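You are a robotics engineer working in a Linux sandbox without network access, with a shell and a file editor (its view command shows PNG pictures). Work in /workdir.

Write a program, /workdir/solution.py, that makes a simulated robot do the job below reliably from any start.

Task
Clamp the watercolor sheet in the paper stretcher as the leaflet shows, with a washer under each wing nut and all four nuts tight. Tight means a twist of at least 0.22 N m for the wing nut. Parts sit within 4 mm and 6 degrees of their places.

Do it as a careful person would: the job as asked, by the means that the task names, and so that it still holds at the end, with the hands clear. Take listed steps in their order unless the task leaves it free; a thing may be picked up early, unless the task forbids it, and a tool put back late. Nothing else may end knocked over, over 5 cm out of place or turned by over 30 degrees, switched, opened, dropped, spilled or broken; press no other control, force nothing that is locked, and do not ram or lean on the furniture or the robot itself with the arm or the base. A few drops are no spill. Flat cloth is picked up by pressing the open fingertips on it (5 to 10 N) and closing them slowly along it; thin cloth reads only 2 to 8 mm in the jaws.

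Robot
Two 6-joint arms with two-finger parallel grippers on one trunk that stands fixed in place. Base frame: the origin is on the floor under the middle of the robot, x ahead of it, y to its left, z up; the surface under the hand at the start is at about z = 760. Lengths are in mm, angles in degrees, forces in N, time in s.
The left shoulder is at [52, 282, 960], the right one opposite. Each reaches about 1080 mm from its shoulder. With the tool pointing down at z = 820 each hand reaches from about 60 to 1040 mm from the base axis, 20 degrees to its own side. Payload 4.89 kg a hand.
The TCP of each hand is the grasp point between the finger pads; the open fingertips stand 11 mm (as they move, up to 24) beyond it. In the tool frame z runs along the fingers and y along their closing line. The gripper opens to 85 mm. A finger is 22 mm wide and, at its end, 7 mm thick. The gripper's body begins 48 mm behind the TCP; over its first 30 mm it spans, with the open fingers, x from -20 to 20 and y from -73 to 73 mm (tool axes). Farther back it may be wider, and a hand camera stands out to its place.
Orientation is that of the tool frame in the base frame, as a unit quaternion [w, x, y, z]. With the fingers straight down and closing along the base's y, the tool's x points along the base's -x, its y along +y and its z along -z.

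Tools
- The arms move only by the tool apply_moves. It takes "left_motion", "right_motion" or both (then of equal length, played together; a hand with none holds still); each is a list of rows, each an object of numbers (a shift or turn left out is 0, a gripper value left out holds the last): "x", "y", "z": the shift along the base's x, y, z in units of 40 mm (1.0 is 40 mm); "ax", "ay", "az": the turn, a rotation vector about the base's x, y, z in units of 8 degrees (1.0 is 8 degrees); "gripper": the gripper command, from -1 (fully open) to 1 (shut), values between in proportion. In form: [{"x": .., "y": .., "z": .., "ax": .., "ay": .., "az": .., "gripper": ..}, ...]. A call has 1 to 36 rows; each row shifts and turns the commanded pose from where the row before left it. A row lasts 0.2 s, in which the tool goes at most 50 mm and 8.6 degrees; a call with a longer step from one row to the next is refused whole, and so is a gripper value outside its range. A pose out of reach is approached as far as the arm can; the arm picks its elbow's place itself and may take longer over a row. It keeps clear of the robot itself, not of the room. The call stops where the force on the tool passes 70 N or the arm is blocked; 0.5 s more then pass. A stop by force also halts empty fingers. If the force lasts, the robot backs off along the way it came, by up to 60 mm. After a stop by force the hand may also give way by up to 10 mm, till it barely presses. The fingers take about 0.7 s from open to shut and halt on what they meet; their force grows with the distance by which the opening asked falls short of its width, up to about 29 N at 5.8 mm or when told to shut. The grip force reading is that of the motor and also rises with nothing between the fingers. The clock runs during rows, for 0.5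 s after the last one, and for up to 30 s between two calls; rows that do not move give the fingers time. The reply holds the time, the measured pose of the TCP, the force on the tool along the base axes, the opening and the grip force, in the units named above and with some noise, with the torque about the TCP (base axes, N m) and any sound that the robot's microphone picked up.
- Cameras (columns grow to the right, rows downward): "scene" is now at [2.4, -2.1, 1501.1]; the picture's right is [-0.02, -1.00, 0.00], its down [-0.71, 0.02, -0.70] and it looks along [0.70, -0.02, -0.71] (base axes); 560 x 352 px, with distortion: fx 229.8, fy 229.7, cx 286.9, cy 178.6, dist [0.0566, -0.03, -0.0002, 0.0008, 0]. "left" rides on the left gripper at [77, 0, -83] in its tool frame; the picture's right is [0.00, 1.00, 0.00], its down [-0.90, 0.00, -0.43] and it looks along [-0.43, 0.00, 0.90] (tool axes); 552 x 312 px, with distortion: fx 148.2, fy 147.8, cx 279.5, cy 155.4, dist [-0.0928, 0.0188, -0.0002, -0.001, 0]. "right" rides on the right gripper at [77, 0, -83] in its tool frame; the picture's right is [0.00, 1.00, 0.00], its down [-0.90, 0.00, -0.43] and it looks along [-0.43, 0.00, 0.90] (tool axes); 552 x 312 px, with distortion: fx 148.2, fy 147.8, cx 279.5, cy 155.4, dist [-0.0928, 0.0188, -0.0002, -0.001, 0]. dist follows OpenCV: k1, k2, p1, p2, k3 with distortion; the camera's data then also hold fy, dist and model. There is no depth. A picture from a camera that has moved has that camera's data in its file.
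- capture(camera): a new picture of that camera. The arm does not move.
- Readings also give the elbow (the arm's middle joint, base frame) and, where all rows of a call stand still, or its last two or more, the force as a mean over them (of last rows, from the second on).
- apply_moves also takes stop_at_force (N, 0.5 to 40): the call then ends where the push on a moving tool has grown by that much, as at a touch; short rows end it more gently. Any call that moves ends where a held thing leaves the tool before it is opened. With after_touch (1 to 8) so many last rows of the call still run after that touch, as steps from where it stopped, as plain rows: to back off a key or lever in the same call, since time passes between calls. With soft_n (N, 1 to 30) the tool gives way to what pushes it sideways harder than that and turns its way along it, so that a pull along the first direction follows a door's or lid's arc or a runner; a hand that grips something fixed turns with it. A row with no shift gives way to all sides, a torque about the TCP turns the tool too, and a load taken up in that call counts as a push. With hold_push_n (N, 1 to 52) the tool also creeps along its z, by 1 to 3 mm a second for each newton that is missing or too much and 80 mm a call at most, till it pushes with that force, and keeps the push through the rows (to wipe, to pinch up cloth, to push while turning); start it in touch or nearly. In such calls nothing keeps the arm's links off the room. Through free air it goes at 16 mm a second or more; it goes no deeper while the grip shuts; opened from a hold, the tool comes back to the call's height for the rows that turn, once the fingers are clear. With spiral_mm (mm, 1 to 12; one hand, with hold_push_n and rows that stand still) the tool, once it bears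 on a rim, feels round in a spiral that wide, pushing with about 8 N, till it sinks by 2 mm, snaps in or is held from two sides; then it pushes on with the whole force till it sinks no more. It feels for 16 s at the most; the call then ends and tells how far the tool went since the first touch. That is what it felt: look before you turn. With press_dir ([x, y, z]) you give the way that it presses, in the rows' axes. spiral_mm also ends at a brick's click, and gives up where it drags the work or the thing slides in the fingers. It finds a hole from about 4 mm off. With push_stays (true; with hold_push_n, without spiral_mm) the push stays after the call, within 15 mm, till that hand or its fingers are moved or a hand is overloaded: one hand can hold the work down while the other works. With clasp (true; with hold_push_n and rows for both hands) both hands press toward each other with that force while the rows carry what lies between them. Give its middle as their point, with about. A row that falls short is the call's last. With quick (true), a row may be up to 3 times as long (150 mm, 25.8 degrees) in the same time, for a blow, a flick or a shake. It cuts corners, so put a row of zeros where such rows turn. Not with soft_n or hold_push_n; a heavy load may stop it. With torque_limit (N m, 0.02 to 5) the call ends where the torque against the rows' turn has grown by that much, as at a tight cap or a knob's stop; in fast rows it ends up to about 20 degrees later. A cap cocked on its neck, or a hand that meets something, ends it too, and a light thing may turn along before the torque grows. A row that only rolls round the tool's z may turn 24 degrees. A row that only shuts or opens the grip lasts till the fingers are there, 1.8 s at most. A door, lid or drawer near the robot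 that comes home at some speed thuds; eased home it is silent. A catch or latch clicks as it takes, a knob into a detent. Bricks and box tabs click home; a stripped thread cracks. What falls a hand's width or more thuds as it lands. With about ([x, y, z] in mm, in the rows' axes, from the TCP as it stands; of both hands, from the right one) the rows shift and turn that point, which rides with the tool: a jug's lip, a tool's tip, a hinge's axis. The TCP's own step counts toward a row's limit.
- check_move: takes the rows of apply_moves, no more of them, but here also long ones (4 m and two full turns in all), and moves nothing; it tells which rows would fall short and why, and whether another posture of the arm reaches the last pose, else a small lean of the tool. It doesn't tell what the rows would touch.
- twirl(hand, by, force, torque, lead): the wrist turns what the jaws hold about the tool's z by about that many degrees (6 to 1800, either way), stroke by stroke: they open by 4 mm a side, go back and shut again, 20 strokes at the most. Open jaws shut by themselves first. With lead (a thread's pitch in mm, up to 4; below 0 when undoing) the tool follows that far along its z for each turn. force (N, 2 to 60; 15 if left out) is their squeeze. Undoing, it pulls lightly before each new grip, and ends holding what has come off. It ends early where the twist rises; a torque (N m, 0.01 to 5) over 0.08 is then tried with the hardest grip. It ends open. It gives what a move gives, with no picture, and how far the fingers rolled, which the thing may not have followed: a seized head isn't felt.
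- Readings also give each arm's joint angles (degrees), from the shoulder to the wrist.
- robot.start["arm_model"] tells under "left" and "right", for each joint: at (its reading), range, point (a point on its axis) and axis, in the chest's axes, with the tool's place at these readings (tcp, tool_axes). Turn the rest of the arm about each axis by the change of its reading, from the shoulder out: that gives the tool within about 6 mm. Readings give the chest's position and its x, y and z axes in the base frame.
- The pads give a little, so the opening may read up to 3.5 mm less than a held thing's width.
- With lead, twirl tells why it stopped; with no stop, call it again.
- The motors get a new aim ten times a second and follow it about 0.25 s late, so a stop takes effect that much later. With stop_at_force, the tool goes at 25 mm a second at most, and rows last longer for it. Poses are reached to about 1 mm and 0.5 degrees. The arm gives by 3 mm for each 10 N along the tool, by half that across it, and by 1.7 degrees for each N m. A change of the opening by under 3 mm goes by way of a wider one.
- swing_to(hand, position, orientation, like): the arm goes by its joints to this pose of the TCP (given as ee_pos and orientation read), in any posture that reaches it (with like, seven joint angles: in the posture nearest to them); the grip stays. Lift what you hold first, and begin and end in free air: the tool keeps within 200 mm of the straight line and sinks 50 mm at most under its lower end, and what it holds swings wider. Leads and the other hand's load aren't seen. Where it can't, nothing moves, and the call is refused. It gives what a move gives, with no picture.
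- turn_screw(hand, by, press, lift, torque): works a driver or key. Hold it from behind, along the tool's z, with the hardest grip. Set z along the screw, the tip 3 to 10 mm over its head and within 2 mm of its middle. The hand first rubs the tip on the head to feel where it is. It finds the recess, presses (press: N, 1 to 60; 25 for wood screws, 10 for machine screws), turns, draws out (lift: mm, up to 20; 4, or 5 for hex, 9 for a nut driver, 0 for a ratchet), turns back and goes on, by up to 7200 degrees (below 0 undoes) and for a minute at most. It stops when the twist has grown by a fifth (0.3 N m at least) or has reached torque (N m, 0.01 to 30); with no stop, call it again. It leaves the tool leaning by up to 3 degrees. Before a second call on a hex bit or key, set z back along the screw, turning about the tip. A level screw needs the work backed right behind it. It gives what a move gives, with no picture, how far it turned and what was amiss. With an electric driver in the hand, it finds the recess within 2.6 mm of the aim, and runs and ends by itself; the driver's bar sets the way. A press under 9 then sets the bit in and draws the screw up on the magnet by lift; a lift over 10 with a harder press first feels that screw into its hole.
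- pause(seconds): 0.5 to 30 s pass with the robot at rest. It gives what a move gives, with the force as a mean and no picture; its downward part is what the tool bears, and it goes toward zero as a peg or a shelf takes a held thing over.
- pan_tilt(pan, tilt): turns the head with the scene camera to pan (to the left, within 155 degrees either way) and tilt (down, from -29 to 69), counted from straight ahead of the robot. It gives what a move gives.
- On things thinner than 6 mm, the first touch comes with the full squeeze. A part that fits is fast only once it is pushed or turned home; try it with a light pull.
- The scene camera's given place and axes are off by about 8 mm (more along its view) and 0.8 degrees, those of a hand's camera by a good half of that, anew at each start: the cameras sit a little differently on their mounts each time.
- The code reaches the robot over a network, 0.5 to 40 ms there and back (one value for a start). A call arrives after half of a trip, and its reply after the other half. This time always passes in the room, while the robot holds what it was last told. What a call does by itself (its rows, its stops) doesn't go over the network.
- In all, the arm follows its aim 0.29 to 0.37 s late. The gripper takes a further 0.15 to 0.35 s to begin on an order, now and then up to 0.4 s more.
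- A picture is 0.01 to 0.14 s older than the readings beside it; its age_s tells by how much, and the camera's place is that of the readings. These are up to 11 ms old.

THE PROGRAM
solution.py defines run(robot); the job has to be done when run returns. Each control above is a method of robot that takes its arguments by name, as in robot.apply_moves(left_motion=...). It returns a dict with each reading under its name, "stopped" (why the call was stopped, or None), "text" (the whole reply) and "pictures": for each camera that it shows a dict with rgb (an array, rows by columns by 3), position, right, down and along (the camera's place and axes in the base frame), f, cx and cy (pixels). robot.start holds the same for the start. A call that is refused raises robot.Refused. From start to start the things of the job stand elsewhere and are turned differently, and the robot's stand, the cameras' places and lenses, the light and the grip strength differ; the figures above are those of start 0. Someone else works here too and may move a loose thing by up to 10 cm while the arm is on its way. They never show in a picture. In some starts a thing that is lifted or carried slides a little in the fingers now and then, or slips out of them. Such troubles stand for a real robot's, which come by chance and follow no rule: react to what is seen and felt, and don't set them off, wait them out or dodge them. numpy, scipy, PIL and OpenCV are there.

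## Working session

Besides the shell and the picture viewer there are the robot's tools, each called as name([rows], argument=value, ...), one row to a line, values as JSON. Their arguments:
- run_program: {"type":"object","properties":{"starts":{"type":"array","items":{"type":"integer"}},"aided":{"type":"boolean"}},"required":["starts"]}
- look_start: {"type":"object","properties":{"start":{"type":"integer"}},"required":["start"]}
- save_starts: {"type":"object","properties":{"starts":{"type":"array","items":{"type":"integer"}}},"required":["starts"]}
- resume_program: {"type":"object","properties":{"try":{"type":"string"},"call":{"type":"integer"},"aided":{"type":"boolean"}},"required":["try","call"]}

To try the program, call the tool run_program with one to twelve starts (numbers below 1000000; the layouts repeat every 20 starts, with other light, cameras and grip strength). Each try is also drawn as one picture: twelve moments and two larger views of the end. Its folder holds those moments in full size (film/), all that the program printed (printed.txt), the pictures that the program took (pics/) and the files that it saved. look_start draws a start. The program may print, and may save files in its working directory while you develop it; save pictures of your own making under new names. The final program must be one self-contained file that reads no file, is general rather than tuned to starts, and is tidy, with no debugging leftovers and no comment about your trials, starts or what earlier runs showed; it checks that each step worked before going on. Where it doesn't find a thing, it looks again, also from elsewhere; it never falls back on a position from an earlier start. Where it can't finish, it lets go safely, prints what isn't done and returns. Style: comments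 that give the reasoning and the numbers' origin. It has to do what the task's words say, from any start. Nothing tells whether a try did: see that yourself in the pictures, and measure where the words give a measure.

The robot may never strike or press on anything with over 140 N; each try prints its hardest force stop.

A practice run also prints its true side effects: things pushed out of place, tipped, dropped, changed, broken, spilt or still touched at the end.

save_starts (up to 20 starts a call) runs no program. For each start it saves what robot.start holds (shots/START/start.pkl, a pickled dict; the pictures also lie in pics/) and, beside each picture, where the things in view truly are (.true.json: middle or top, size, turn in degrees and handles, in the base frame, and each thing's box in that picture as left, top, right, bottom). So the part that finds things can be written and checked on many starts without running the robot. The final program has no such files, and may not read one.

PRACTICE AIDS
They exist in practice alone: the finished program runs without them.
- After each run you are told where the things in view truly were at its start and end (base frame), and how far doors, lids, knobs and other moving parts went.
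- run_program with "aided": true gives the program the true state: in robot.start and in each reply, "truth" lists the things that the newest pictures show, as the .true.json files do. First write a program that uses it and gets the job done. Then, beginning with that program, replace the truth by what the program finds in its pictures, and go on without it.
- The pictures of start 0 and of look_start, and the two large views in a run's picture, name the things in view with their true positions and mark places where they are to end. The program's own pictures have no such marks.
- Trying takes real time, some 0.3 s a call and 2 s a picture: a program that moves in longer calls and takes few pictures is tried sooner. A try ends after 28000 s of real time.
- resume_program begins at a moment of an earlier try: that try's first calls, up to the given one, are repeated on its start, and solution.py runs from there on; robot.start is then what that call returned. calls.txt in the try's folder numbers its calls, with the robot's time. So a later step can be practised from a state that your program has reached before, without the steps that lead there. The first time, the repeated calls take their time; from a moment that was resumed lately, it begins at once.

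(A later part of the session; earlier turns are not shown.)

```bash
cd /workdir && sed -n 1,330p src/f_job.py
```

```text
# ------------------------------------------------------------------------------------------
# The job
# ------------------------------------------------------------------------------------------
PINCH = 14.0                    # how far the fingertips reach over the sheet's edge
NUT_TIPS = HUB_HEIGHT + 1.5     # the fingertips' height on a nut: on its wings, clear of the hub
WING_WIDTH = 3.6
CLEAR_OF_WINGS = 52.0           # the wings span 34 mm, and the nut may stand a little off the tool's axis
LEAD_IN = 0.7                   # half of the 1.4 mm that a nut sinks when its hole finds the stud
SNUG = 0.16                     # N m: over the 0.08 that a free nut takes
TIGHT = 0.31                    # N m: over the 0.22 asked by three times the sensor's noise
TRIES = 10


def pinch_axes(pitch):
    """Tool axes for a level edge: fingers one above the other, pointing along x and down by pitch."""
    return turn((0, pitch, 0)) @ np.array([[0, 0, 1], [-1, 0, 0], [0, -1, 0]], float)


def from_above(tips, opening, tilt=0.0):
    """The tool in a part's frame, closing along the part's y with its fingertips at this point."""
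    return Pose(tips, downward(0, tilt)) * Pose(-UP * fingertip(opening))


NUT_GRASP = from_above(UP * NUT_TIPS, WING_WIDTH)


class Load:
    """What a hand holds: its pose in the tool's frame, and the way back to where it was taken."""

    def __init__(self, shape, held, taken_at, width, opening):
        self.shape, self.held, self.width, self.opening = shape, held, width, opening
        self.way = [taken_at]
        self.on_stud = False


class Job(Workplace):
    def persist(self, step, *arguments):
        """Tries a step again after a slip or a miss."""
        for attempt in range(TRIES):
            try:
                return step(*arguments, attempt)
            except Setback as setback:
                print("SETBACK", setback)  #D
                reason = setback
                self.let_go()
        raise Unfinished(reason)

    def let_go(self):
        """Puts what is still held back where it was taken, and raises the hands."""
        self.measured_by = None
        for hand in (self.left, self.right):
            try:
                if hand.holding and (not hand.load.on_stud or self.draw_off(hand)):
                    self.put_back(hand)
            except Setback:
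                if hand.holding:
                    hand.shift(UP * (TABLE_Z - hand.pose.p[2]), step=4, stop_at_force=4)
            if hand.load:
                self.expect(hand.load.shape, hand.pose * hand.load.held, dropped=not hand.holding)
                self.release(hand)
            if hand.pose.p[2] < TRAVEL_Z - 3:
                hand.shift(-25 * hand.pose.R[:, 2], step=8)
                hand.shift(UP * max(0.0, TRAVEL_Z - hand.pose.p[2]))

    def put_back(self, hand):
        taken_at, *way = hand.load.way
        if hand.load.shape is SHEET:        # it has to leave the studs the way it came
            for pose in way[::-1]:
                hand.go(pose, step=15)
        else:
            hand.travel(taken_at.moved(UP * 25))
        hand.move(taken_at, step=4, stop_at_force=5)

    def draw_off(self, hand):
        """Lifts the load off its stud, unless it is fast there and the stretcher would come along.

        A corner of the stretcher weighs 2.5 N or more, a bar under 0.7 N.
        """
        for rise in (4, 14):
            hand.shift(UP * rise, step=2)
            if hand.lift() < -1.8:
                hand.shift(-UP * (rise + 2), step=2, stop_at_force=5)
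                return False
        hand.load.on_stud = False
        return True

    def release(self, hand):
        opening, hand.load = hand.load.opening, None
        hand.grip(opening)

    def take(self, hand, shape, pose, goal, width, opening, slack):
        """Grips a part with the tool at `goal` and lifts it.

        The fingers may land on something beside the part, up to `slack` short of the goal.
        """
        hand.travel(goal * Pose(-UP * 30), opening)
        self.confirm(hand, shape, pose)
        hand.settle(goal * Pose(-UP * 14))
        if hand.move(goal, step=4, stop_at_force=5):
            hand.shift(UP * 1.0)
            if lean(-goal.R[:, 2]) > 15 and opening > width + 8:     # the lower finger has met the table
                hand.grip(width + 4)
                if hand.move(goal, step=2, stop_at_force=5):
                    hand.shift(UP * 1.0)
        elif shape is NUT:                  # it will be turned about the tool's axis
            hand.settle(goal)
        if np.linalg.norm(hand.pose.p - goal.p) > slack:
            raise Setback(f"the fingers do not get down beside the {shape.name}")
        hand.grip(0)
        if not 0.6 * width < hand.opening < width + 3:
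            hand.grip(opening)
            raise Setback(f"the fingers did not get hold of the {shape.name}")
        # The pads centre the part between them and square it up; along them it stays as it lay.
        held = Pose((hand.pose.inverse() * pose).p * (1, 0, 1), goal.R.T @ pose.R)
        hand.load = Load(shape, held, hand.pose, width, opening)
        self.seen[shape].pop(0)
        hand.go(hand.pose.moved(UP * 25), step=10)

    # ---------------------------------------------------------------------------- the sheet
    def lay_sheet(self, attempt):
        """The left hand pinches an edge; the right one's camera watches from above the stretcher."""
        hand, sheet = self.locate(SHEET)
        if apart(sheet.p, self.base.p) < 250:
            self.park(hand)
        self.see_base(self.right)
        if not self.sheet_is_on(sheet):
            # x runs from the pinched edge into the sheet, and across the stretcher from the left.
            across = flat((0, 0, 0), 90 * (abs(wrap(self.base.yaw, 180)) < 45))
            self.pinch_sheet(hand, facing(sheet * across, -45) * across.inverse(), across)
            self.hang_sheet(hand, across)
            self.park(hand)
            view = self.see_base(self.right)
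            sheet = fit(SHEET, self.base * Pose(UP * BASE_SIZE[2]), [view], (5, 5, 5, 3, 3, 3), (6, 4, 2, 1.5))
            self.expect(SHEET, sheet)
            if sheet.quality < 0.4 or not self.sheet_is_on(sheet):
                raise Setback("the sheet does not lie flat on the stretcher")
        self.fitted.append((SHEET, Pose(UP * BASE_SIZE[2])))

    def sheet_is_on(self, sheet):
        holes = (self.base.inverse() * facing(sheet, self.base.yaw))(np.c_[STUDS, np.zeros(4)])
        print("  holes", np.abs(holes[:, :2] - STUDS).max().round(1), holes[:, 2], round(sheet.quality, 2))  #D
        return np.abs(holes[:, :2] - STUDS).max() < 5 and holes[:, 2].max() < BASE_SIZE[2] + 12

    def pinch_sheet(self, hand, sheet, across):
        """Takes the edge that overhangs the rest.  The tool must point down by 36 degrees to clear the table."""
        half = np.abs(across.R[:, 0]) @ SHEET_SIZE / 2
        edge = flat((sheet * across)((PINCH / 2 - half, 0, 0.4)), (sheet * across).yaw)

        def pinching(pitch):
            return edge * Pose(R=pinch_axes(pitch)) * Pose(-UP * (fingertip(0) - PINCH / 2))

        grasp = pinching(36).moved(UP * 1.0)
        hand.travel(grasp.moved(-40 * grasp.R[:, 2] + 20 * UP), 14)
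        self.confirm(hand, SHEET, sheet)
        hand.settle(grasp.moved(-25 * grasp.R[:, 2]))
        hand.move(grasp, stop_at_force=5)
        if np.linalg.norm(hand.pose.p - grasp.p) > 5:
            raise Setback("the lower finger does not get under the sheet")
        hand.grip(0)
        if hand.opening < 0.5:
            hand.grip(14)
            raise Setback("the fingers did not get hold of the sheet")
        # The sheet lies flat between the pads as soon as it is off its rest.
        held = pinching(0).inverse() * edge * Pose((half - PINCH / 2, 0, -0.4))
        hand.load = Load(SHEET, held * across.inverse(), hand.pose, SHEET_SIZE[2], 16)
        self.seen[SHEET].pop(0)
        for pitch, height, step in ((30, 30, 8), (15, 90, 20)):
            hand.load.way.append(pinching(pitch).moved(UP * height))
            hand.go(hand.load.way[-1], step=step)

    def hang_sheet(self, hand, across):
        """Hooks the far holes over their studs, then lowers the near ones over theirs."""
        load, base = hand.load, facing(self.base * across, -90)
        half, stud = np.abs(across.R[:, 0]) @ SHEET_SIZE / 2, np.abs(across.R[:2, 0]) @ STUDS[0]
        held, pinch = load.held * across, Pose((PINCH / 2 - half, 0, 0))
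        self.measured_by = None

        def measured(expected, freedom):
            """The pads fix the sheet's plane, but it may have turned or slid between them."""
            view = self.right.look()
            starts = [expected * pinch * flat((0, 0, 0), yaw) * pinch.inverse() for yaw in (0, -8, 8)]
            pose = best_of([fit(SHEET, p * across.inverse(), [view], freedom, (10, 6, 4, 2, 1.5), p.R)
                            for p in starts], 0.0)
            print("  sheet", round(pose.quality, 2), round(pose.holes, 2), base.inverse()(pose.p), rotvec(base.R.T @ pose.R @ across.R))  #D
            if pose.quality < 0.3:
                raise Setback("the sheet is not where the hand should have it")
            return pose * across

        def carrying(height):
            """The tool with the sheet's far end down by 16 degrees, its far holes this high over the studs."""
            return base * Pose((stud, 0, STUD_TOP + height), turn((0, 16, 0))) * Pose((-stud, 0, 0)) * held.inverse()

        def lying(pitch, back):
            """The sheet with its far edge on the base, drawn back so that the near holes meet their studs."""
            return base * Pose((half - back, 0, BASE_SIZE[2] - 1), turn((0, pitch, 0))) * Pose((-half, 0, 0))

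        def prying(pitch, back):
            """The tool for that pose of the sheet, at 34 degrees so that its body clears the table."""
            return lying(pitch, back) * pinch * Pose(R=turn((0, 34 - pitch, 0))) * pinch.inverse() * held.inverse()

        load.way.append(carrying(18))
        hand.go(carrying(18), step=25)
        for attempt in range(4):
            for height in (8, 4):
                held = hand.pose.inverse() * measured(hand.pose * held, (6, 6, 1.5, 0.5, 0.7, 4))
                hand.settle(carrying(height), held((stud, 0, 0)))
            hooked = carrying(BASE_SIZE[2] - STUD_TOP + 2.5)
            hand.move(hooked, step=5, stop_at_force=3)
            far_holes = base.inverse()(measured(hand.pose * held, (6, 6, 5, 1, 4, 4))((stud, 0, 0)))
            print("  far holes", far_holes, hand.pose.p[2] - hooked.p[2])  #D
            if far_holes[2] < BASE_SIZE[2] + 14 and hand.pose.p[2] < hooked.p[2] + 10:
                break
            hand.go(carrying(12), step=8)
        else:
            raise Setback("the sheet's far holes do not go over their studs")

        over = np.degrees(np.arcsin((STUD_TOP - BASE_SIZE[2] + 5) / (half + stud)))
        low = np.degrees(np.arcsin(15 / (2 * half - PINCH)))     # room for the lower finger
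        load.way += [hooked, prying(16, 0)]
        hand.go(prying(16, 0), prying(over, 2.5), step=4)
        for along, beside in ((0, 0), (0, 0), (-2, 0), (2, 0), (0, 1.5), (0, -1.5)):
            near_holes = base.inverse()(measured(lying(over, 2.5), (4, 4, 1.5, 0.5, 1, 2))((-stud, 0, 0)))
            beside += (hand.pose.p - prying(over, 2.5).p) @ base.R[:, 1] - near_holes[1]
            aside = base.R @ (along, beside, 0)
            hand.settle(prying(over, 2.5).moved(aside), held(pinch.p))
            down = prying(low, 3).moved(aside)
            hand.move(prying((over + low) / 2, 3).moved(aside), down, step=2, stop_at_force=5)
            print("  near holes", near_holes, aside, hand.pose.p[2] - down.p[2])  #D
            if hand.pose.p[2] < down.p[2] + 6:
                self.release(hand)
                hand.shift(-25 * base.R[:, 0], step=8)
                return
            hand.go(prying(over, 2.5).moved(aside), step=4)
        raise Setback("the sheet's near holes do not go over their studs")

    # ------------------------------------------------------------- bars, washers and nuts
    def grasp_for(self, hand, pose, seat, tips, width):
        """The tool's pose on a part: upright, or leaning as little as it takes to reach both places."""
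        def spare(grasp):
            return min(hand.spare((where * grasp).moved(UP * 55)) for where in (pose, self.base * seat))

        grasps = [from_above(tips, width, tilt) for tilt in (0, -10, 10, -20, 20)]
        return pose * max(grasps, key=lambda grasp: min(spare(grasp), MARGIN))

    def in_hand(self, hand, view):
        """A bar's pose in the fingers is plain to see; they hide too much of a nut."""
        load = hand.load
        if load.shape.holes:
            starts = [hand.pose * load.held * Pose((x, 0, 0), turn((0, pitch, 0)))
                      for x, pitch in ((0, 0), (0, -8), (0, 8), (-10, 0), (10, 0))]
            poses = [fit(load.shape, p, [view], (10, 1, 1, 0, 5, 0.5), (6, 4, 2, 1.5), p.R) for p in starts]
            pose = max(poses, key=lambda p: p.quality + 0.2 * p.holes + 0.03 * (p is poses[0]))
            if pose.quality < 0.4:
                raise Setback(f"the {load.shape.name} does not sit well in the fingers")
            now = hand.pose.inverse() * pose
            print("  held", round(pose.quality, 2), now.p - load.held.p, rotvec(now.R @ load.held.R.T))  #D
            load.held = now

    def to_stud(self, hand, seat, depth):
        """Carries the load over its stud or studs and lowers it till it touches; short of `depth`, it feels round.

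        `seat` is its place in the stretcher's frame.  Returns the tool's height with the load on the studs' tips.
        """
        load = hand.load

        def goal(height):
            rise = STUD_TOP - load.shape.mouth - seat.p[2] + height
            return (self.base * seat).moved(UP * rise) * load.held.inverse()

        for _ in range(2):
            self.know_base(hand)
            self.measured_by = None
            hand.travel(goal(30))
            view = hand.look()
            self.in_hand(hand, view)
            base = self.refit_base(self.base, view, (3, 3, 0, 0, 0, 1), (4, 2, 1.5))
            print("  hover base", round(base.quality, 2), (base.p - self.base.p)[:2], round(base.yaw - self.base.yaw, 2))  #D
            if base.quality > 0.3 and apart(base.p, self.base.p) < 2.5:     # nobody has moved it
                self.base = flat((base.p + self.base.p) / 2, self.base.yaw)
                break
        hand.go(goal(8), stop_at_force=6)
        hand.settle(goal(3), load.held.p)
        off = hand.pose(load.held.p) - goal(3)(load.held.p)  #D
        load.on_stud, tips = True, goal(0).p[2]
        hand.shift(UP * (tips - 6 - hand.pose.p[2]), step=1.2, stop_at_force=4)
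        print("DEPTH", load.shape.name, round(tips - hand.pose.p[2], 2), "off", off[:2])  #D
        if tips - hand.pose.p[2] < depth:
            hand.play([row()] * 3, hold_push_n=5, spiral_mm=4, press_dir=[0, 0, -1])
            print("SPIRAL", round(tips - hand.pose.p[2], 2), (hand.pose(load.held.p) - goal(3)(load.held.p))[:2])  #D
        return tips

    def slide_on(self, hand, seat, nudges):
        """Puts a bar or a washer over its studs, and lets go only once it is well down them.

        Before each push downward it is eased up and moved by the next of `nudges` (stretcher's axes).
        """
        # A bar on a lap's shoulder is 3.5 mm too high or more; a washer may drop the last bit.
        slack = 4.5 if hand.load.shape is WASHER else 2.5
        for _ in range(3):
            tips = self.to_stud(hand, seat, 3.0)
            seated = tips - (STUD_TOP - hand.load.shape.mouth - seat.p[2])
            for nudge in nudges if tips - hand.pose.p[2] > 3 else ():
                hand.shift(self.base.R @ nudge + UP * min(1.5, tips - 3.5 - hand.pose.p[2]), step=1.2)
                hand.shift(UP * (seated - 1 - hand.pose.p[2]), step=3, stop_at_force=10)
                print("SEATED", round(hand.pose.p[2] - seated, 2), hand.reading("force"))  #D
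                if hand.pose.p[2] < seated + slack:
                    return self.release(hand)
            if not self.draw_off(hand):
                return self.release(hand)
        raise Setback(f"the {hand.load.shape.name} does not go down its stud")

    def is_in_place(self, hand, shape, seat):
        """Whether a look from above shows a part on this seat: its outline, and its colour over what lay there."""
        view = self.see_base(hand)
        pose = fit(shape, self.base * seat, [view], (2, 2, 0, 0, 0, 1), (3, 2, 1.5))
        if shape is WASHER:
            covers = sample(view.colour("mahogany"), view.project(pose(disc(7.5, WASHER_HEIGHT)))[None]).mean() < 0.15
        else:
            covers = contrast(shape, pose, [view]) > 0.2
        print("CHECK", shape.name, round(pose.quality, 2), (self.base * seat).inverse()(pose.p), covers)  #D
        return covers and pose.quality > 0.35 and apart(pose.p, self.base(seat.p)) < 3

    def turn_over(self, hand, shape, pose):
        """Passes a bar that has rolled over to the other hand, which takes it by its upper face.

        The hands grip it 55 mm apart and each makes half of the turn, high enough for the wrists to
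        clear the table.  With the bar along x they would pass through their singular pose.
        """
```

```bash
cd /workdir && sed -n 330,600p src/f_job.py; cat roll.py; cat ed.py; cat hooks.py
```

```text
        """
        other, pose = self.other(hand), facing(pose, 0)
        if rolled_by(pose) == -90 * hand.side:      # its upper face has to look toward the other hand
            pose = pose * flat((0, 0, 0), 180)
        roll = abs(rolled_by(pose)) * hand.side
        width = BAR_HEIGHT if roll % 180 else BAR_WIDTH
        self.take(hand, shape, pose, rolled(pose, -roll) * from_above(vec(35, 0, -3), width), width, width + 13, 6.5)
        meeting = flat(self.base.p + (-60, 0, 240), 35)
        giving = rolled(meeting, roll / 2) * hand.load.held.inverse()
        hand.travel(Pose(giving.p, downward(meeting.yaw)))
        hand.go(giving)
        grasp, clear = from_above(vec(-20, 0, -3), BAR_WIDTH), Pose(-UP * 150)
        taking = hand.pose * hand.load.held * grasp
        other.travel(Pose((taking * clear).p, downward(meeting.yaw)), 39)
        other.go(taking * clear, taking * Pose(-UP * 45))
        other.settle(taking * Pose(-UP * 25))
        other.move(taking, step=4, stop_at_force=5)
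        other.grip(0)
        if abs(other.opening - BAR_WIDTH) < 4:
            lying = facing(self.base * Pose(UP * (SHEET_TOP + BAR_HEIGHT / 2)), other.bearing(self.base.p))
            other.load = Load(shape, grasp.inverse(), lying * grasp, BAR_WIDTH, 39)
            self.release(hand)
        empty = other if hand.load else hand
        empty.grip(39)
        empty.go(empty.pose * clear)
        self.park(empty)

    def put_on(self, shape, seat, attempt):
        """A bar or a washer.  One that got onto its studs in a failed try stays there."""
        target = self.base(seat.p)
        if not (attempt and self.is_in_place(self.hand_for(target), shape, seat)):
            hand, pose = self.locate(shape, target if shape is WASHER else None)
            self.know_base(hand)
            if shape is WASHER:     # the tips reach just past its underside; a new try takes it another way round
                pose, aim = flat(pose.p, (0, 60, -60)[attempt % 3]), flat(seat.p, -self.base.yaw)
                self.take(hand, shape, pose, self.grasp_for(hand, pose, aim, -UP * 1.0, 20), 20, 32, 4.5)
                self.slide_on(hand, aim, [vec(), vec(1, 1), vec(-2, -2)])
            elif rolled_by(pose):   # it is then laid on the stretcher, the right way up
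                self.turn_over(hand, shape, pose)
                raise Setback(f"the {shape.name} has rolled over")
            else:                   # the camera stays on the near side of the hand or beside it, off the leaflet
                aim = self.base.inverse() * facing(self.base * seat, np.clip(pose.yaw, -20, 20))
                tips = vec((0, -18, 8)[attempt % 3], 0, -3.0)       # its near end has to stay in the picture
                self.take(hand, shape, pose, self.grasp_for(hand, pose, aim, tips, BAR_WIDTH), BAR_WIDTH, 39, 6.5)
                # The laps only pass each other with every bar outward in the play of its holes.
                out, along = unit(seat.p * (1, 1, 0)), seat.R[:, 0]
                self.slide_on(hand, aim, [2 * out, out + 1.5 * along, out - 3 * along, 3 * along - out])
            if not self.is_in_place(hand, shape, seat):
                self.expect(shape, self.base * seat, dropped=True)
                raise Setback(f"the {shape.name} is not in its place")
        self.fitted.append((shape, seat))

    def take_nut(self, hand, nut):
        """Takes a nut however it lies.  Returns by how much the tool has to tilt for it to stand."""
        axis = nut.R[:, 2]
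        if lean(axis) < 35:
            nut = facing(nut, 0)
            self.take(hand, NUT, nut, nut * NUT_GRASP, WING_WIDTH, 18, 5)
            return 0
        # Taken from above, it comes upright as the tool tilts; the tilt raises the camera's side.
        bearing = hand.bearing(nut.p)
        yaw = bearing + np.clip(wrap(heading(-axis) - bearing), -168, 168)
        if abs(nut.R[2, 1]) < 0.6:      # tipped onto one wing: by the other
            corners = nut(NUT.corners)
            grasp = Pose(corners[corners[:, 2].argsort()[-6:]].mean(0) - UP * 7, downward(yaw))
            self.take(hand, NUT, nut, grasp * Pose(-UP * fingertip(WING_WIDTH)), WING_WIDTH, 18, 3.5)
            return min(lean(axis), 65)
        # On its side: across the wings' tips, 2.5 mm over what the hub lies on.
        grasp = Pose(nut(UP * 19), downward(yaw, -10))
        grasp.p[2] = max(nut(UP * 5)[2] - HUB_RADIUS, TABLE_Z) + 2.5
        self.take(hand, NUT, nut, grasp * Pose(-UP * fingertip(33)), 33, 46, 3.5)
        return 65

    def stand_nut(self, hand, tilt):
        """Stands the held nut on the sheet inside the frame, where either hand can take it squarely."""
        spot, R = self.base(UP * SHEET_TOP), downward()
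        if tilt:        # the hand needs room, so the nut goes to the far end of the frame's opening
            k = int(abs(self.base.R[1, 1]) > 0.7)
            along = self.base.R[:, k] * -hand.side * np.sign(self.base.R[1, k])
            spot, R = spot + along * (STUDS[0, k] - BAR_WIDTH / 2 - 35), downward(heading(-along), tilt)
        part = Pose(R=R) * hand.load.held
        goal = Pose(spot - vec(*part.p[:2], part(NUT.corners)[:, 2].min()), R)
        hand.travel(Pose(goal.p + UP * 60, downward(tool_yaw(goal))))
        hand.go(goal.moved(UP * 40))
        hand.settle(goal.moved(UP * 8))
        hand.shift(-UP * 10, step=1.2, stop_at_force=3)
        print("STAND", hand.pose.p - goal.p)  #D
        self.release(hand)
        hand.shift(-30 * R[:, 2] + 10 * UP, step=8)
        self.expect(NUT, flat(spot))

    def start_nut(self, hand, seat):
        """Turns the held nut onto its thread, and keeps hold till a light pull shows it fast."""
        bearing = hand.bearing(self.base(seat.p))
        for _ in range(4):
            tips = self.to_stud(hand, flat(seat.p, bearing + 100 - self.base.yaw), LEAD_IN)
            hand.play(roll_rows(-250), hold_push_n=4, torque_limit=0.15)
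            print("  fore", round(tips - hand.pose.p[2], 2), hand.reading("force"))  #D
            if not self.draw_off(hand):
                hand.load = None
                return
        raise Setback("the wing nut does not take the thread")

    def grip_wings(self, hand):
        """Shuts on a nut's wings.  The pads turn a free nut into line, unless its wings stand right across."""
        for _ in range(4):
            hand.grip(0)
            width = hand.opening
            if 2 < width < 7:
                return
            hand.grip(CLEAR_OF_WINGS)
            if width <= 2:
                break
            if abs(width - 2 * HUB_RADIUS) < 2:
                hand.shift(UP * 2.5)
            else:
                hand.play(roll_rows(-70 * np.sign(hand.wound(hand.pose) - hand.bearing(hand.pose.p))))
        raise Setback("the fingers lost the wing nut")

    def wind_back(self, hand):
        """Lets go, turns back by half a turn, where the wings stand as before, and grips them again.

        The arm springs down by about 1.5 mm when its push is let off, so it is raised by as much.
        """
        upright = rotvec(downward(tool_yaw(hand.pose)) @ hand.pose.R.T)
        hand.play([grip_row(CLEAR_OF_WINGS), row(UP * 1.5, upright)] + roll_rows(180))
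        self.grip_wings(hand)

    def pull_tight(self, hand):
        """Turns the held nut on in small steps till it is tight.  False if it runs free instead.

        On its washer the twist grows by 0.01 N m a degree, and at 0.5 N m the whole stretcher turns.
        """
        twists = [0.0]
        while len(twists) < 8 or (max(twists[-3:]) > 0.1 and len(twists) < 26):
            twists.append(hand.reading("ft_torque")[2])
            if hand.opening > 2 and (min(twists[-2:]) > TIGHT or twists[-1] > TIGHT + 0.1):
                print("TWIST", np.array(twists), hand.opening, hand.pose.p)  #D
                return True
            if hand.roll_left < 0:
                self.wind_back(hand)
            hand.play(roll_rows(-3, 1.5))
        print("TWIST free", np.array(twists), hand.opening, hand.pose.p)  #D
        return False

    def tighten(self, hand):
        """Runs the held nut down its thread in half turns, which end up to 20 degrees after it is snug."""
        for _ in range(20):
            if hand.roll_left < 45:
                self.wind_back(hand)
            if hand.play(roll_rows(-hand.roll_left, 15), hold_push_n=4, torque_limit=SNUG) and self.pull_tight(hand):
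                return
        raise Setback("the wing nut does not get tight")

    def hand_at(self, place):
        """The hand for a stud's nut: the right one, on whose side the nuts lie, if it reaches."""
        return self.use(self.right if self.right.reaches(place) else self.left)

    def nut_on(self, hand, seat):
        """The pose of the nut on a stud, or None."""
        self.see_base(hand)
        place = self.base(seat.p)
        starts = [flat(place + UP * 3, yaw) for yaw in range(0, 180, 12)]
        nut = fit_nut(starts, self.nut_views(hand, place), 3, (2, 2, 3, 0, 0, 20))
        print("nut on", nut.p - place, round(nut.quality, 2))  #D
        if nut.quality < 0.25 or apart(nut.p, place) > 4:
            return None
        return flat((*place[:2], np.clip(nut.p[2], place[2], TABLE_Z + STUD_TOP)), nut.yaw)

    def go_to_nut(self, hand, nut):
        """Grips a nut on its stud with room in the wrist for tightening."""
        goal = facing(nut, hand.bearing(nut.p)) * NUT_GRASP
        hand.travel(goal.moved(UP * 22), 24)
        hand.settle(goal.moved(UP * 12))
        hand.move(goal, step=4, stop_at_force=5)
        if hand.pose.p[2] > goal.p[2] + 4:
            raise Setback("the fingers do not get down beside the wing nut")
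        self.measured_by = None
        self.grip_wings(hand)

    def retighten(self, hand, nut):
        self.go_to_nut(hand, nut)
        if not self.pull_tight(hand):
            self.tighten(hand)

    def fit_nut(self, seat, attempt):
        """One that got onto its thread in a failed try is only tightened."""
        target = self.base(seat.p)
        nut = self.nut_on(self.hand_at(target), seat) if attempt else None
        if nut is not None:
            hand = self.hand_at(target)
            self.retighten(hand, nut)
        else:
            for _ in range(4):
                hand, nut = self.locate(NUT, target)
                self.know_base(hand)
                tilt = self.take_nut(hand, nut)
                square = lean(nut.R[:, 2]) < 8 and np.linalg.norm((NUT_GRASP * hand.load.held).p) < 3
                if square and hand.reaches(target):
                    break
                self.stand_nut(hand, tilt)
            else:
                raise Setback("the wing nut cannot be taken squarely")
            self.start_nut(hand, seat)
            self.tighten(hand)
        nut = hand.pose * NUT_GRASP.inverse()
        hand.grip(30)
        if nut.p[2] > target[2] + 5:
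            raise Unfinished("a wing nut binds before it is down on its washer")
        self.see_base(hand)
        print("NUT", self.base.inverse()(nut.p) - seat.p)  #D
        self.fitted.append((NUT, flat(seat.p, nut.yaw - self.base.yaw)))

    def check_nut(self, seat, attempt):
        """Tightening one nut may ease its neighbours, so each is tried once more."""
        hand = self.hand_at(self.base(seat.p))
        self.know_base(hand)
        nut = self.nut_on(hand, seat) if attempt else self.base * seat
        if nut is None:
            raise Setback("the wing nut is not seen on its stud")
        self.retighten(hand, nut)
        hand.grip(30)

    def steps(self):
        """The leaflet's steps.  Nuts go on crosswise, which clamps the sheet evenly."""
        yield "the sheet", self.lay_sheet, ()
        for side in (1, -1):
            yield "a short bar", self.put_on, (SHORT_BAR, flat((side * STUD_X, 0, SHEET_TOP + 7), 90))
        for side in (1, -1):
            yield "a long bar", self.put_on, (LONG_BAR, flat((0, side * STUD_Y, SHEET_TOP + 7)))
        for stud in STUDS:
            yield "a washer", self.put_on, (WASHER, flat((*stud, FRAME_TOP)))
        for stud in STUDS:
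            yield "a wing nut", self.fit_nut, (flat((*stud, NUT_SEAT)),)
        for shape, seat in list(self.fitted):
            if shape is NUT:
                yield "the check of a wing nut", self.check_nut, (seat,)


def run(robot):
    job, doing = Job(robot), "the survey"
    try:
        job.survey()
        for doing, step, arguments in job.steps():
            print("==", doing)  #D
            job.persist(step, *arguments)
        print("Done: the sheet is clamped and all four wing nuts are tight.")
    except (Unfinished, Setback) as reason:
        print(f"Not done: {doing} and what follows ({reason}).")
        job.let_go()
    if job.origin is not None:
        for hand in (job.left, job.right):
            job.park(hand)


# ---- development only: bars are rolled over on purpose
_rng, _done = [None], set()
_put_on, _steps = Job.put_on, Job.steps
def _rollput(self, shape, seat, attempt):
    r = _rng[0]
    if attempt == 0 and len(self.fitted) in _done:
        hand, pose = self.locate(shape)
        self.know_base(hand)
        if r.random() < 0.4 and not rolled_by(pose):
            print("SETBACK forced flip")
            self.turn_over(hand, shape, rolled(pose, 180))
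            raise Setback("flipped")
        self.take(hand, shape, pose, pose * from_above(vec(0, 0, -3), BAR_WIDTH), BAR_WIDTH, 39, 6.5)
        f = r.uniform(0.1, 1.0)
        p = pose.p + (self.base.p - pose.p) * f; p[0] = self.base.p[0] - 20; p[2] = 865
        yaw = r.choice([-60, -35, 35, 60]); roll = r.uniform(50, 68) * r.choice([-1, 1])
        hand.travel(Pose(p, downward(yaw)))
        hand.go(Pose(p, turn(toward(yaw) * roll) @ downward(yaw)))
        print("SETBACK forced roll", shape.name, round(roll), p.round(), yaw)
        hand.play([grip_row(60)]); hand.go(hand.pose * Pose(-UP * 50)); hand.move(Pose(p + UP * 40, downward(yaw))); hand.grip(0)
        raise Setback("slipped")
    return _put_on(self, shape, seat, attempt)
Job.put_on = _rollput
Job.steps = lambda self: itertools.islice(_steps(self), 5)
_run2 = run
def run(robot):
    _rng[0] = r = np.random.default_rng(int(abs(robot.start["left_ee_pos"][0] * 1000 + robot.start["right_ee_pos"][1] * 77 + robot.start["pictures"]["scene"]["f"] * 999)))
    _done.update({int(r.integers(1, 3)), int(r.integers(3, 5))})
    _run2(robot)
def sub(f,a,b):
    s=open(f).read(); assert s.count(a)==1,(f,a,s.count(a)); open(f,'w').write(s.replace(a,b))
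A,B,C,D,P,J=['/workdir/src/'+n for n in ('a_geometry.py','b_vision.py','c_finding.py','d_motion.py','e_place.py','f_job.py')]


# ---- development hooks
import pickle, time, traceback, builtins
np.set_printoptions(precision=2, suppress=True, linewidth=200)
_call, _look, _run = Rig.call, Hand.look, run
_n = [0]; _log = open("log.txt", "w"); say = builtins.print
def print(*a):
    say(*a, file=_log, flush=True)
    if a and isinstance(a[0], str) and a[0].startswith(("Done", "Not done", "SETBACK")): say("#%d" % _n[0], " ".join(map(str, a))[:110])
def _logcall(self, control, **a):
    r = _call(self, control, **a); _n[0] += 1
    for h in (self.left, self.right):
        if h.name + "_motion" in a or a.get("hand") == h.name or control == "pause":
            o = {k: v for k, v in a.items() if "motion" not in k}
            print("#%d t%.0f %s n%d" % (_n[0], self.state["time_s"], h.name[0], len(a.get(h.name + "_motion", []))), h.pose.p, "yaw %.1f lean %.1f" % (tool_yaw(h.pose), lean(-h.pose.R[:, 2])), "F", h.reading("force"), "T", h.reading("ft_torque"), "w", h.opening, o or "", (r or "")[:100], self.state.get("sound") or "")
    return r
def _loglook(self):
    v = _look(self); _n[0] += 1
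    print("#%d look %s" % (_n[0], self.name))
    pickle.dump(dict(rgb=v.rgb.astype("u1"), given=(v.given.p, v.given.R), focal=v.focal, middle=v.middle, dist=v.dist, tool=(v.tool.p, v.tool.R), opening=v.opening, mount=self.mount, cast=self.cast, hand=self.name), open("v%04d.pkl" % _n[0], "wb"))
    return v
Rig.call, Hand.look = _logcall, _loglook
def run(robot):
    try: _run(robot)
    except Exception: print(traceback.format_exc()); say(traceback.format_exc()[-300:])
```

```bash
cd /workdir && cat src/b_vision.py
```

```text
# ------------------------------------------------------------------------------------------
# Pictures
# ------------------------------------------------------------------------------------------
def ramp(x, low, high):
    return np.clip((x - low) / (high - low), 0.0, 1.0)


def sample(image, uv, how=cv2.INTER_LINEAR):
    uv = np.asarray(uv, np.float32)
    return cv2.remap(image, uv[..., 0], uv[..., 1], how)


def peak_offset(before, at, after):
    """Where a parabola through three samples peaks, from the middle one."""
    return np.clip((before - after) / np.minimum(2 * (before - 2 * at + after), -1e-9), -0.5, 0.5)


class View:
    """One picture with its camera; `tool` and `opening` tell where the own fingers hide things."""

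    def __init__(self, picture, mount=np.zeros(6), cast=None, tool=None, opening=FULL_OPENING):
        self.rgb = np.asarray(picture["rgb"], np.float32)
        u, _, vt = np.linalg.svd(np.array([picture[k] for k in ("right", "down", "along")], float).T)
        self.given = Pose(picture["position"], u @ vt)
        self.focal = np.array([picture["f"], picture.get("fy", picture["f"])])
        self.middle = np.array([picture["cx"], picture["cy"]])
        self.dist = np.array(picture.get("dist", np.zeros(5)), float)
        self.tool, self.opening = tool, opening
        self.cast = self.own_cast() if cast is None else cast
        self.set_mount(mount)

    def set_mount(self, mount):
        """Corrects the given camera pose by a shift and a turn in the camera's own axes."""
        self.camera = self.given * Pose(mount[:3], turn(mount[3:]))
        self.cache = {}

    def own_cast(self):
        """The median log colour ratios: most of the room is near grey, so this is the cast."""
        part = self.rgb[:self.rgb.shape[0] * 2 // 3] + 3
        return np.median(np.log(part[..., :2] / part[..., 1:]).reshape(-1, 2), axis=0)

    def distort(self, x, y):
        k1, k2, p1, p2, k3 = self.dist
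        r2 = x * x + y * y
        gain = 1 + r2 * (k1 + r2 * (k2 + r2 * k3))
        return (x * gain + 2 * p1 * x * y + p2 * (r2 + 2 * x * x),
                y * gain + p1 * (r2 + 2 * y * y) + 2 * p2 * x * y)

    def project(self, points):
        q = (np.asarray(points, float) - self.camera.p) @ self.camera.R
        # The lens polynomial folds back far outside the picture, so such points are pushed away.
        off_axis = np.hypot(q[..., 0], q[..., 1])
        limit = 2.4 if self.dist[1] >= 0 else 1.6
        depth = np.maximum(q[..., 2], off_axis / limit + 1e-6)
        uv = np.stack(self.distort(q[..., 0] / depth, q[..., 1] / depth), -1) * self.focal
        return self.middle + uv * np.where(depth > q[..., 2], 3.0, 1.0)[..., None]

    def plan(self, image, area, z, step=1.0, how=cv2.INTER_LINEAR):
        """The image as seen from above on the level z; rows run along x, columns along y."""
        x, y = np.meshgrid(np.arange(area[0], area[1], step), np.arange(area[2], area[3], step), indexing="ij")
        return sample(image, self.project(np.stack([x, y, np.full_like(x, z)], -1)), how)

    def paint(self, solids, pose, grow=0):
        """The mask of convex solids; their edges are cut up because the lens bends them."""
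        mask = np.zeros(self.rgb.shape[:2], np.uint8)
        for solid in solids:
            ring = pose(solid)[self.hull(pose(solid))]
            dense = np.linspace(ring, np.roll(ring, -1, 0), 8, endpoint=False).swapaxes(0, 1)
            cv2.fillPoly(mask, [np.int32(self.project(dense.reshape(-1, 3)) * 8)], 1, shift=3)
        return cv2.dilate(mask, np.ones((2 * grow + 1,) * 2, np.uint8))

    def gnomonic(self, points, toward):
        """Central projection on a plane that faces `toward`; straight lines stay straight."""
        axis = unit(toward - self.camera.p)
        across = unit(np.cross(self.camera.R[:, 1], axis))
        d = points - self.camera.p
        return 1000 * np.c_[d @ across, d @ np.cross(axis, across)] / np.maximum(d @ axis, 1.0)[:, None]

    def hull(self, points):
        xy = self.gnomonic(points, points.mean(0)).astype(np.float32)
        return cv2.convexHull(xy, returnPoints=False).ravel()

    @property
    def clear(self):
        """1 where the picture shows the room, 0 at its border and on the own gripper."""
        if "clear" not in self.cache:
            mask = np.zeros(self.rgb.shape[:2], np.uint8)
            mask[2:-2, 20:-20] = 1
            if self.tool is not None:
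                tip, gap = fingertip(self.opening), self.opening / 2
                solids = [box((-20, 20), (-75, 75), (-75, tip - 62))]
                for s in (1, -1):
                    solids.append(box((-11, 11), (s * gap, s * (gap + 8)), (tip - 40, tip)))
                    solids.append(np.r_[box((-11, 11), (s * gap, s * (gap + 9)), (tip - 8,)),
                                        box((-18, 18), (s * gap, s * (gap + 22)), (tip - 42,)),
                                        box((-20, 20), (0, s * 72), (-70,))])
                mask[self.paint(solids, self.tool, 2) > 0] = 0
            self.cache["clear"] = mask
        return self.cache["clear"]

    def colour(self, name):
        """How much each pixel looks like a material, 0 to 1, from log ratios less the cast.

        As (red/green, green/blue) the cloth reads (0, 0), the grey boards (-0.06, -0.12), the
        base (0.06, 0.12), the bars (0.25, 0.1), red print (0.7, -0.2) and brass (0.2, 0.8).
        """
        if name not in self.cache:
            rgb = cv2.GaussianBlur(self.rgb, (0, 0), 0.6) + 3
            red = np.log(rgb[..., 0] / rgb[..., 1]) - self.cast[0]
            yellow = np.log(rgb[..., 1] / rgb[..., 2]) - self.cast[1]
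            light = np.log(rgb[..., 1] / np.median(rgb[:rgb.shape[0] * 2 // 3, :, 1]))
            if name == "pine":
                like = ramp(red + yellow, 0.03, 0.16) * ramp(red, 0.22, 0.14) * ramp(yellow, 0.45, 0.3)
            elif name == "mahogany":
                like = (ramp(red, 0.06, 0.17) * ramp(red - yellow, -0.12, -0.02) * ramp(red - yellow, 0.5, 0.35)
                        * ramp(yellow, -0.16, -0.08))
            elif name == "wood":
                like = np.maximum(self.colour("pine"), self.colour("mahogany"))
            elif name == "brass":
                like = ramp(yellow + 0.25 * np.clip(-light, -0.5, 0.6), 0.3, 0.6) * ramp(red, 0.5, 0.35)
            elif name == "nylon":       # small and white: lighter than what lies around it
                nearby = cv2.medianBlur(self.rgb[..., 1].astype(np.uint8), 41) + 3.0
                like = ramp(np.log(rgb[..., 1] / nearby), 0.05, 0.4) * ramp(red + yellow, 0.22, 0.12)
            else:
                like = ramp(light, -0.1, 1.0) * ramp(red + yellow, 0.12, 0.04)
            self.cache[name] = like.astype(np.float32)
        return self.cache[name]


def calibrate(views, area):
    """Finds how a hand camera really sits, from the cloth's print seen in several poses.

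    The right mount makes all views agree on the table's plane.
    """
    mount, half = np.zeros(6), 10
    for reach in (26, 4, 3):        # the given mount can put the print 25 mm off
        for view in views:
            view.set_mount(mount)
        plans = [v.plan(v.rgb.mean(2), area, TABLE_Z, 1.0, cv2.INTER_CUBIC) for v in views]
        margin = np.ones((2 * (half + min(reach, 12)) + 1,) * 2, np.uint8)
        usable = [cv2.erode(v.plan(v.clear, area, TABLE_Z, 1.0, cv2.INTER_NEAREST), margin, borderValue=0)
                  for v in views]
        padded = [cv2.copyMakeBorder(p, *[reach] * 4, cv2.BORDER_REPLICATE) for p in plans]
        pairs = []
        for i, j in itertools.combinations(range(len(views)), 2):
            corners = cv2.goodFeaturesToTrack(plans[i], 100, 0.01, 10, mask=usable[i] & usable[j], blockSize=9)
            found = []
            for c, r in ([] if corners is None else corners[:, 0].astype(int)):
                match = cv2.matchTemplate(
                    padded[j][r - half:r + half + 2 * reach + 1, c - half:c + half + 2 * reach + 1],
                    plans[i][r - half:r + half + 1, c - half:c + half + 1], cv2.TM_CCOEFF_NORMED)
                a, b = np.unravel_index(match.argmax(), match.shape)
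                if match[a, b] > 0.85 and 0 < a < 2 * reach and 0 < b < 2 * reach:
                    spot = vec(area[0] + r, area[2] + c, TABLE_Z)
                    found.append((spot, spot + vec(a - reach + peak_offset(*match[a - 1:a + 2, b]),
                                                   b - reach + peak_offset(*match[a, b - 1:b + 2]))))
            if found:
                pairs.append([(views[k].given, views[k].camera.inverse()(spots))
                              for k, spots in zip((i, j), np.swapaxes(found, 0, 1))])
        if sum(len(pair[0][1]) for pair in pairs) < 40:
            break

        def landing(x, given, rays):
            camera = given * Pose(x[:3], turn(x[3:]))
            rays = rays @ camera.R.T
            return camera.p[:2] + rays[:, :2] * (TABLE_Z - camera.p[2]) / rays[:, 2:]

        def misfit(x):
            return np.concatenate([(landing(x, *a) - landing(x, *b)).ravel() for a, b in pairs])

        mount = least_squares(misfit, mount, loss="cauchy", f_scale=0.4 if reach < 10 else 1.0).x
    return mount


# ------------------------------------------------------------------------------------------
# Fitting a part's outline to pictures
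# ------------------------------------------------------------------------------------------
ON_LEVEL = (50, 50, 0, 0, 0, 30)        # how freely a fit may shift (mm) and turn (degrees)
ANY_WAY = (50, 50, 50, 30, 30, 30)


def outline(shape, pose, view):
    """Points of the part on its visible outline, and the picture's direction out of the part."""
    solids = [pose(s) for s in shape.solids]
    middle = pose(shape.corners).mean(0)
    flats = [view.gnomonic(s, middle).astype(np.float32) for s in solids]
    hulls = [cv2.convexHull(f, returnPoints=False).ravel() for f in flats]
    rings = [(k, solids[k][h], 1) for k, h in enumerate(hulls)]
    rims = [pose(hole[int(pose.R[2, 2] > 0)]) for hole in shape.holes if abs(pose.R[2, 2]) > 0.6]
    rings += [(None, rim[view.hull(rim)], -1) for rim in rims]
    points, ahead, signs, on_hole = [], [], [], []
    for k, ring, sign in rings:
        edges = np.roll(ring, -1, 0) - ring
        lengths = np.linalg.norm(edges, axis=1)
        ends = np.cumsum(lengths)
        along = np.arange(0.5 * shape.spacing, ends[-1], shape.spacing if sign > 0 else 1.5)
        n = np.searchsorted(ends, along)
        spots = ring[n] + edges[n] * (1 - (ends[n] - along) / lengths[n])[:, None]
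        xy = view.gnomonic(spots, middle)
        outward = view.gnomonic(spots + 0.1 * unit(edges[n]), middle) - xy
        outward = unit(np.c_[outward[:, 1], -outward[:, 0]] + 1e-12)
        keep = np.ones(len(spots), bool)
        if k is not None:       # where another of its solids lies right outside, there is no outline
            probes = xy + outward * 700 / np.linalg.norm(middle - view.camera.p)
            for other, (f, h) in enumerate(zip(flats, hulls)):
                if other != k:
                    keep &= [cv2.pointPolygonTest(f[h], (float(x), float(y)), False) < 0 for x, y in probes]
        points.append(spots[keep])
        ahead.append(spots[keep] + 0.1 * unit(edges[n])[keep])
        signs.append(np.full(keep.sum(), sign))
    points, ahead, signs = map(np.concatenate, (points, ahead, signs))
    tangent = unit(view.project(ahead) - view.project(points) + 1e-12)
    return points, np.c_[tangent[:, 1], -tangent[:, 0]] * signs[:, None], signs < 0


def find_edges(shape, pose, view, reach, clear):
    """Looks up to `reach` pixels across the outline for the part's edge.

    An edge is where the colour changes most while the part's own colour ends.  Returns the
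    points, their directions, where the edge was found, how plain it is there (0 to 1), and
    which points are on holes.
    """
    points, normals, on_hole = outline(shape, pose, view)
    uv = view.project(points)
    steps = np.arange(-reach - 2.5, reach + 2.6, 0.5)
    seen = sample(clear, uv[:, None] + normals[:, None] * vec(-2, 0, 2)[:, None], cv2.INTER_NEAREST).all(1)
    if seen.sum() < 4:
        return points[:0], normals[:0], uv[:0], np.zeros(0), on_hole[:0]
    points, normals, uv, on_hole = points[seen], normals[seen], uv[seen], on_hole[seen]
    lines = uv[:, None] + normals[:, None] * steps[:, None]
    sideways = 0.8 * np.c_[normals[:, 1], -normals[:, 0]][:, None]
    rgb = sum(sample(view.rgb, lines + s * sideways, cv2.INTER_CUBIC) for s in (-1, 0, 1)) / 3
    like = sample(view.colour(shape.colour), lines)
    if shape.colour == "mahogany":      # a bar's hole shows its own dark wall, so it goes by brightness
        light = rgb.mean(2)
        like[on_hole] = (light / (light.max(1, keepdims=True) + 1))[on_hole]
    n = len(steps)
    ending = sum(like[:, 5 - k:n - 5 - k] - like[:, 5 + k:n - 5 + k] for k in (2, 3, 4, 5)) / 4
    change = np.linalg.norm(rgb[:, 6:n - 4] - rgb[:, 4:n - 6], axis=2)
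    inner = steps[5:-5]
    score = np.maximum(ending, 0) * change * np.exp(-0.5 * (inner / (reach + 0.5)) ** 2)
    score *= sample(clear, lines[:, 5:-5], cv2.INTER_NEAREST)
    rows, best = np.arange(len(uv)), np.clip(score.argmax(1), 1, len(inner) - 2)
    plain = ramp(ending[rows, best], 0.08, 0.35) * ramp(change[rows, best], 1.5, 6.0)
    for _ in range(2):                  # climb to the steepest point, which blur does not shift
        near = np.stack([change[rows, best + k] for k in (-1, 0, 1)])
        best = np.clip(best + near.argmax(0) - 1, 1, len(inner) - 2)
    offset = inner[best] + 0.5 * peak_offset(*(change[rows, best + k] for k in (-1, 0, 1)))
    return points, normals, uv + normals * offset[:, None], plain, on_hole


def fit(shape, start, views, freedom=ANY_WAY, reaches=(6, 4, 2, 1.5), axes=np.eye(3), hidden=()):
    """Moves a part's pose until its outline lies on the edges in the pictures.

    `freedom` is the expected size of the shifts along and the turns about `axes` (0: none);
    `hidden` lists (shape, pose) of things in front.  The returned pose carries `quality`, the
    share of its visible outline that lies on an edge, and `holes`, the same for its holes alone.
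    """
    freedom = np.array(freedom, float)
    masks = []
    for view in views:
        mask = view.clear.copy()
        for other, where in hidden:
            mask[view.paint(other.solids, where, 2) > 0] = 0
        masks.append(mask)

    def posed(x):
        return start.moved(axes @ (x[:3] * freedom[:3]), axes @ (x[3:] * freedom[3:]))

    def gaps(x, found):
        pose = posed(x)
        return np.concatenate([((v.project(pose(local)) - at) * normals).sum(1) for v, local, normals, at in found])

    x = np.zeros(6)
    for reach in reaches:
        pose, found, plain, on_hole = posed(x), [], [], []
        for view, mask in zip(views, masks):
            points, normals, at, clarity, holes = find_edges(shape, pose, view, reach, mask)
            found.append((view, pose.inverse()(points), normals, at))
            plain.append(clarity)
            on_hole.append(holes)
        plain, on_hole = np.concatenate(plain), np.concatenate(on_hole)
        gap = gaps(x, found)
        if len(gap) == 0:
            break
        slope = np.stack([(gaps(x + 1e-3 * e, found) - gap) / 1e-3 for e in np.eye(6)], 1)
        step = np.zeros(6)
        for scale in np.geomspace(reach, max(0.3, reach / 4), 6):
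            # Neighbouring points err together, hence an error of a whole pixel for each of them.
            weight = plain / (1 + ((gap + slope @ step) / scale) ** 2)
            step = -np.linalg.solve(slope.T @ (weight[:, None] * slope) + np.eye(6), slope.T @ (weight * gap) + x)
        x = x + step
    pose = posed(x)
    gap = gaps(x, found)
    agrees = plain * ramp(np.abs(gap), 1.0, 0.5)
    pose.quality = float(agrees.mean()) if len(gap) >= 12 else 0.0
    pose.holes = float(agrees[on_hole].mean()) if on_hole.any() else 0.0
    return pose
```

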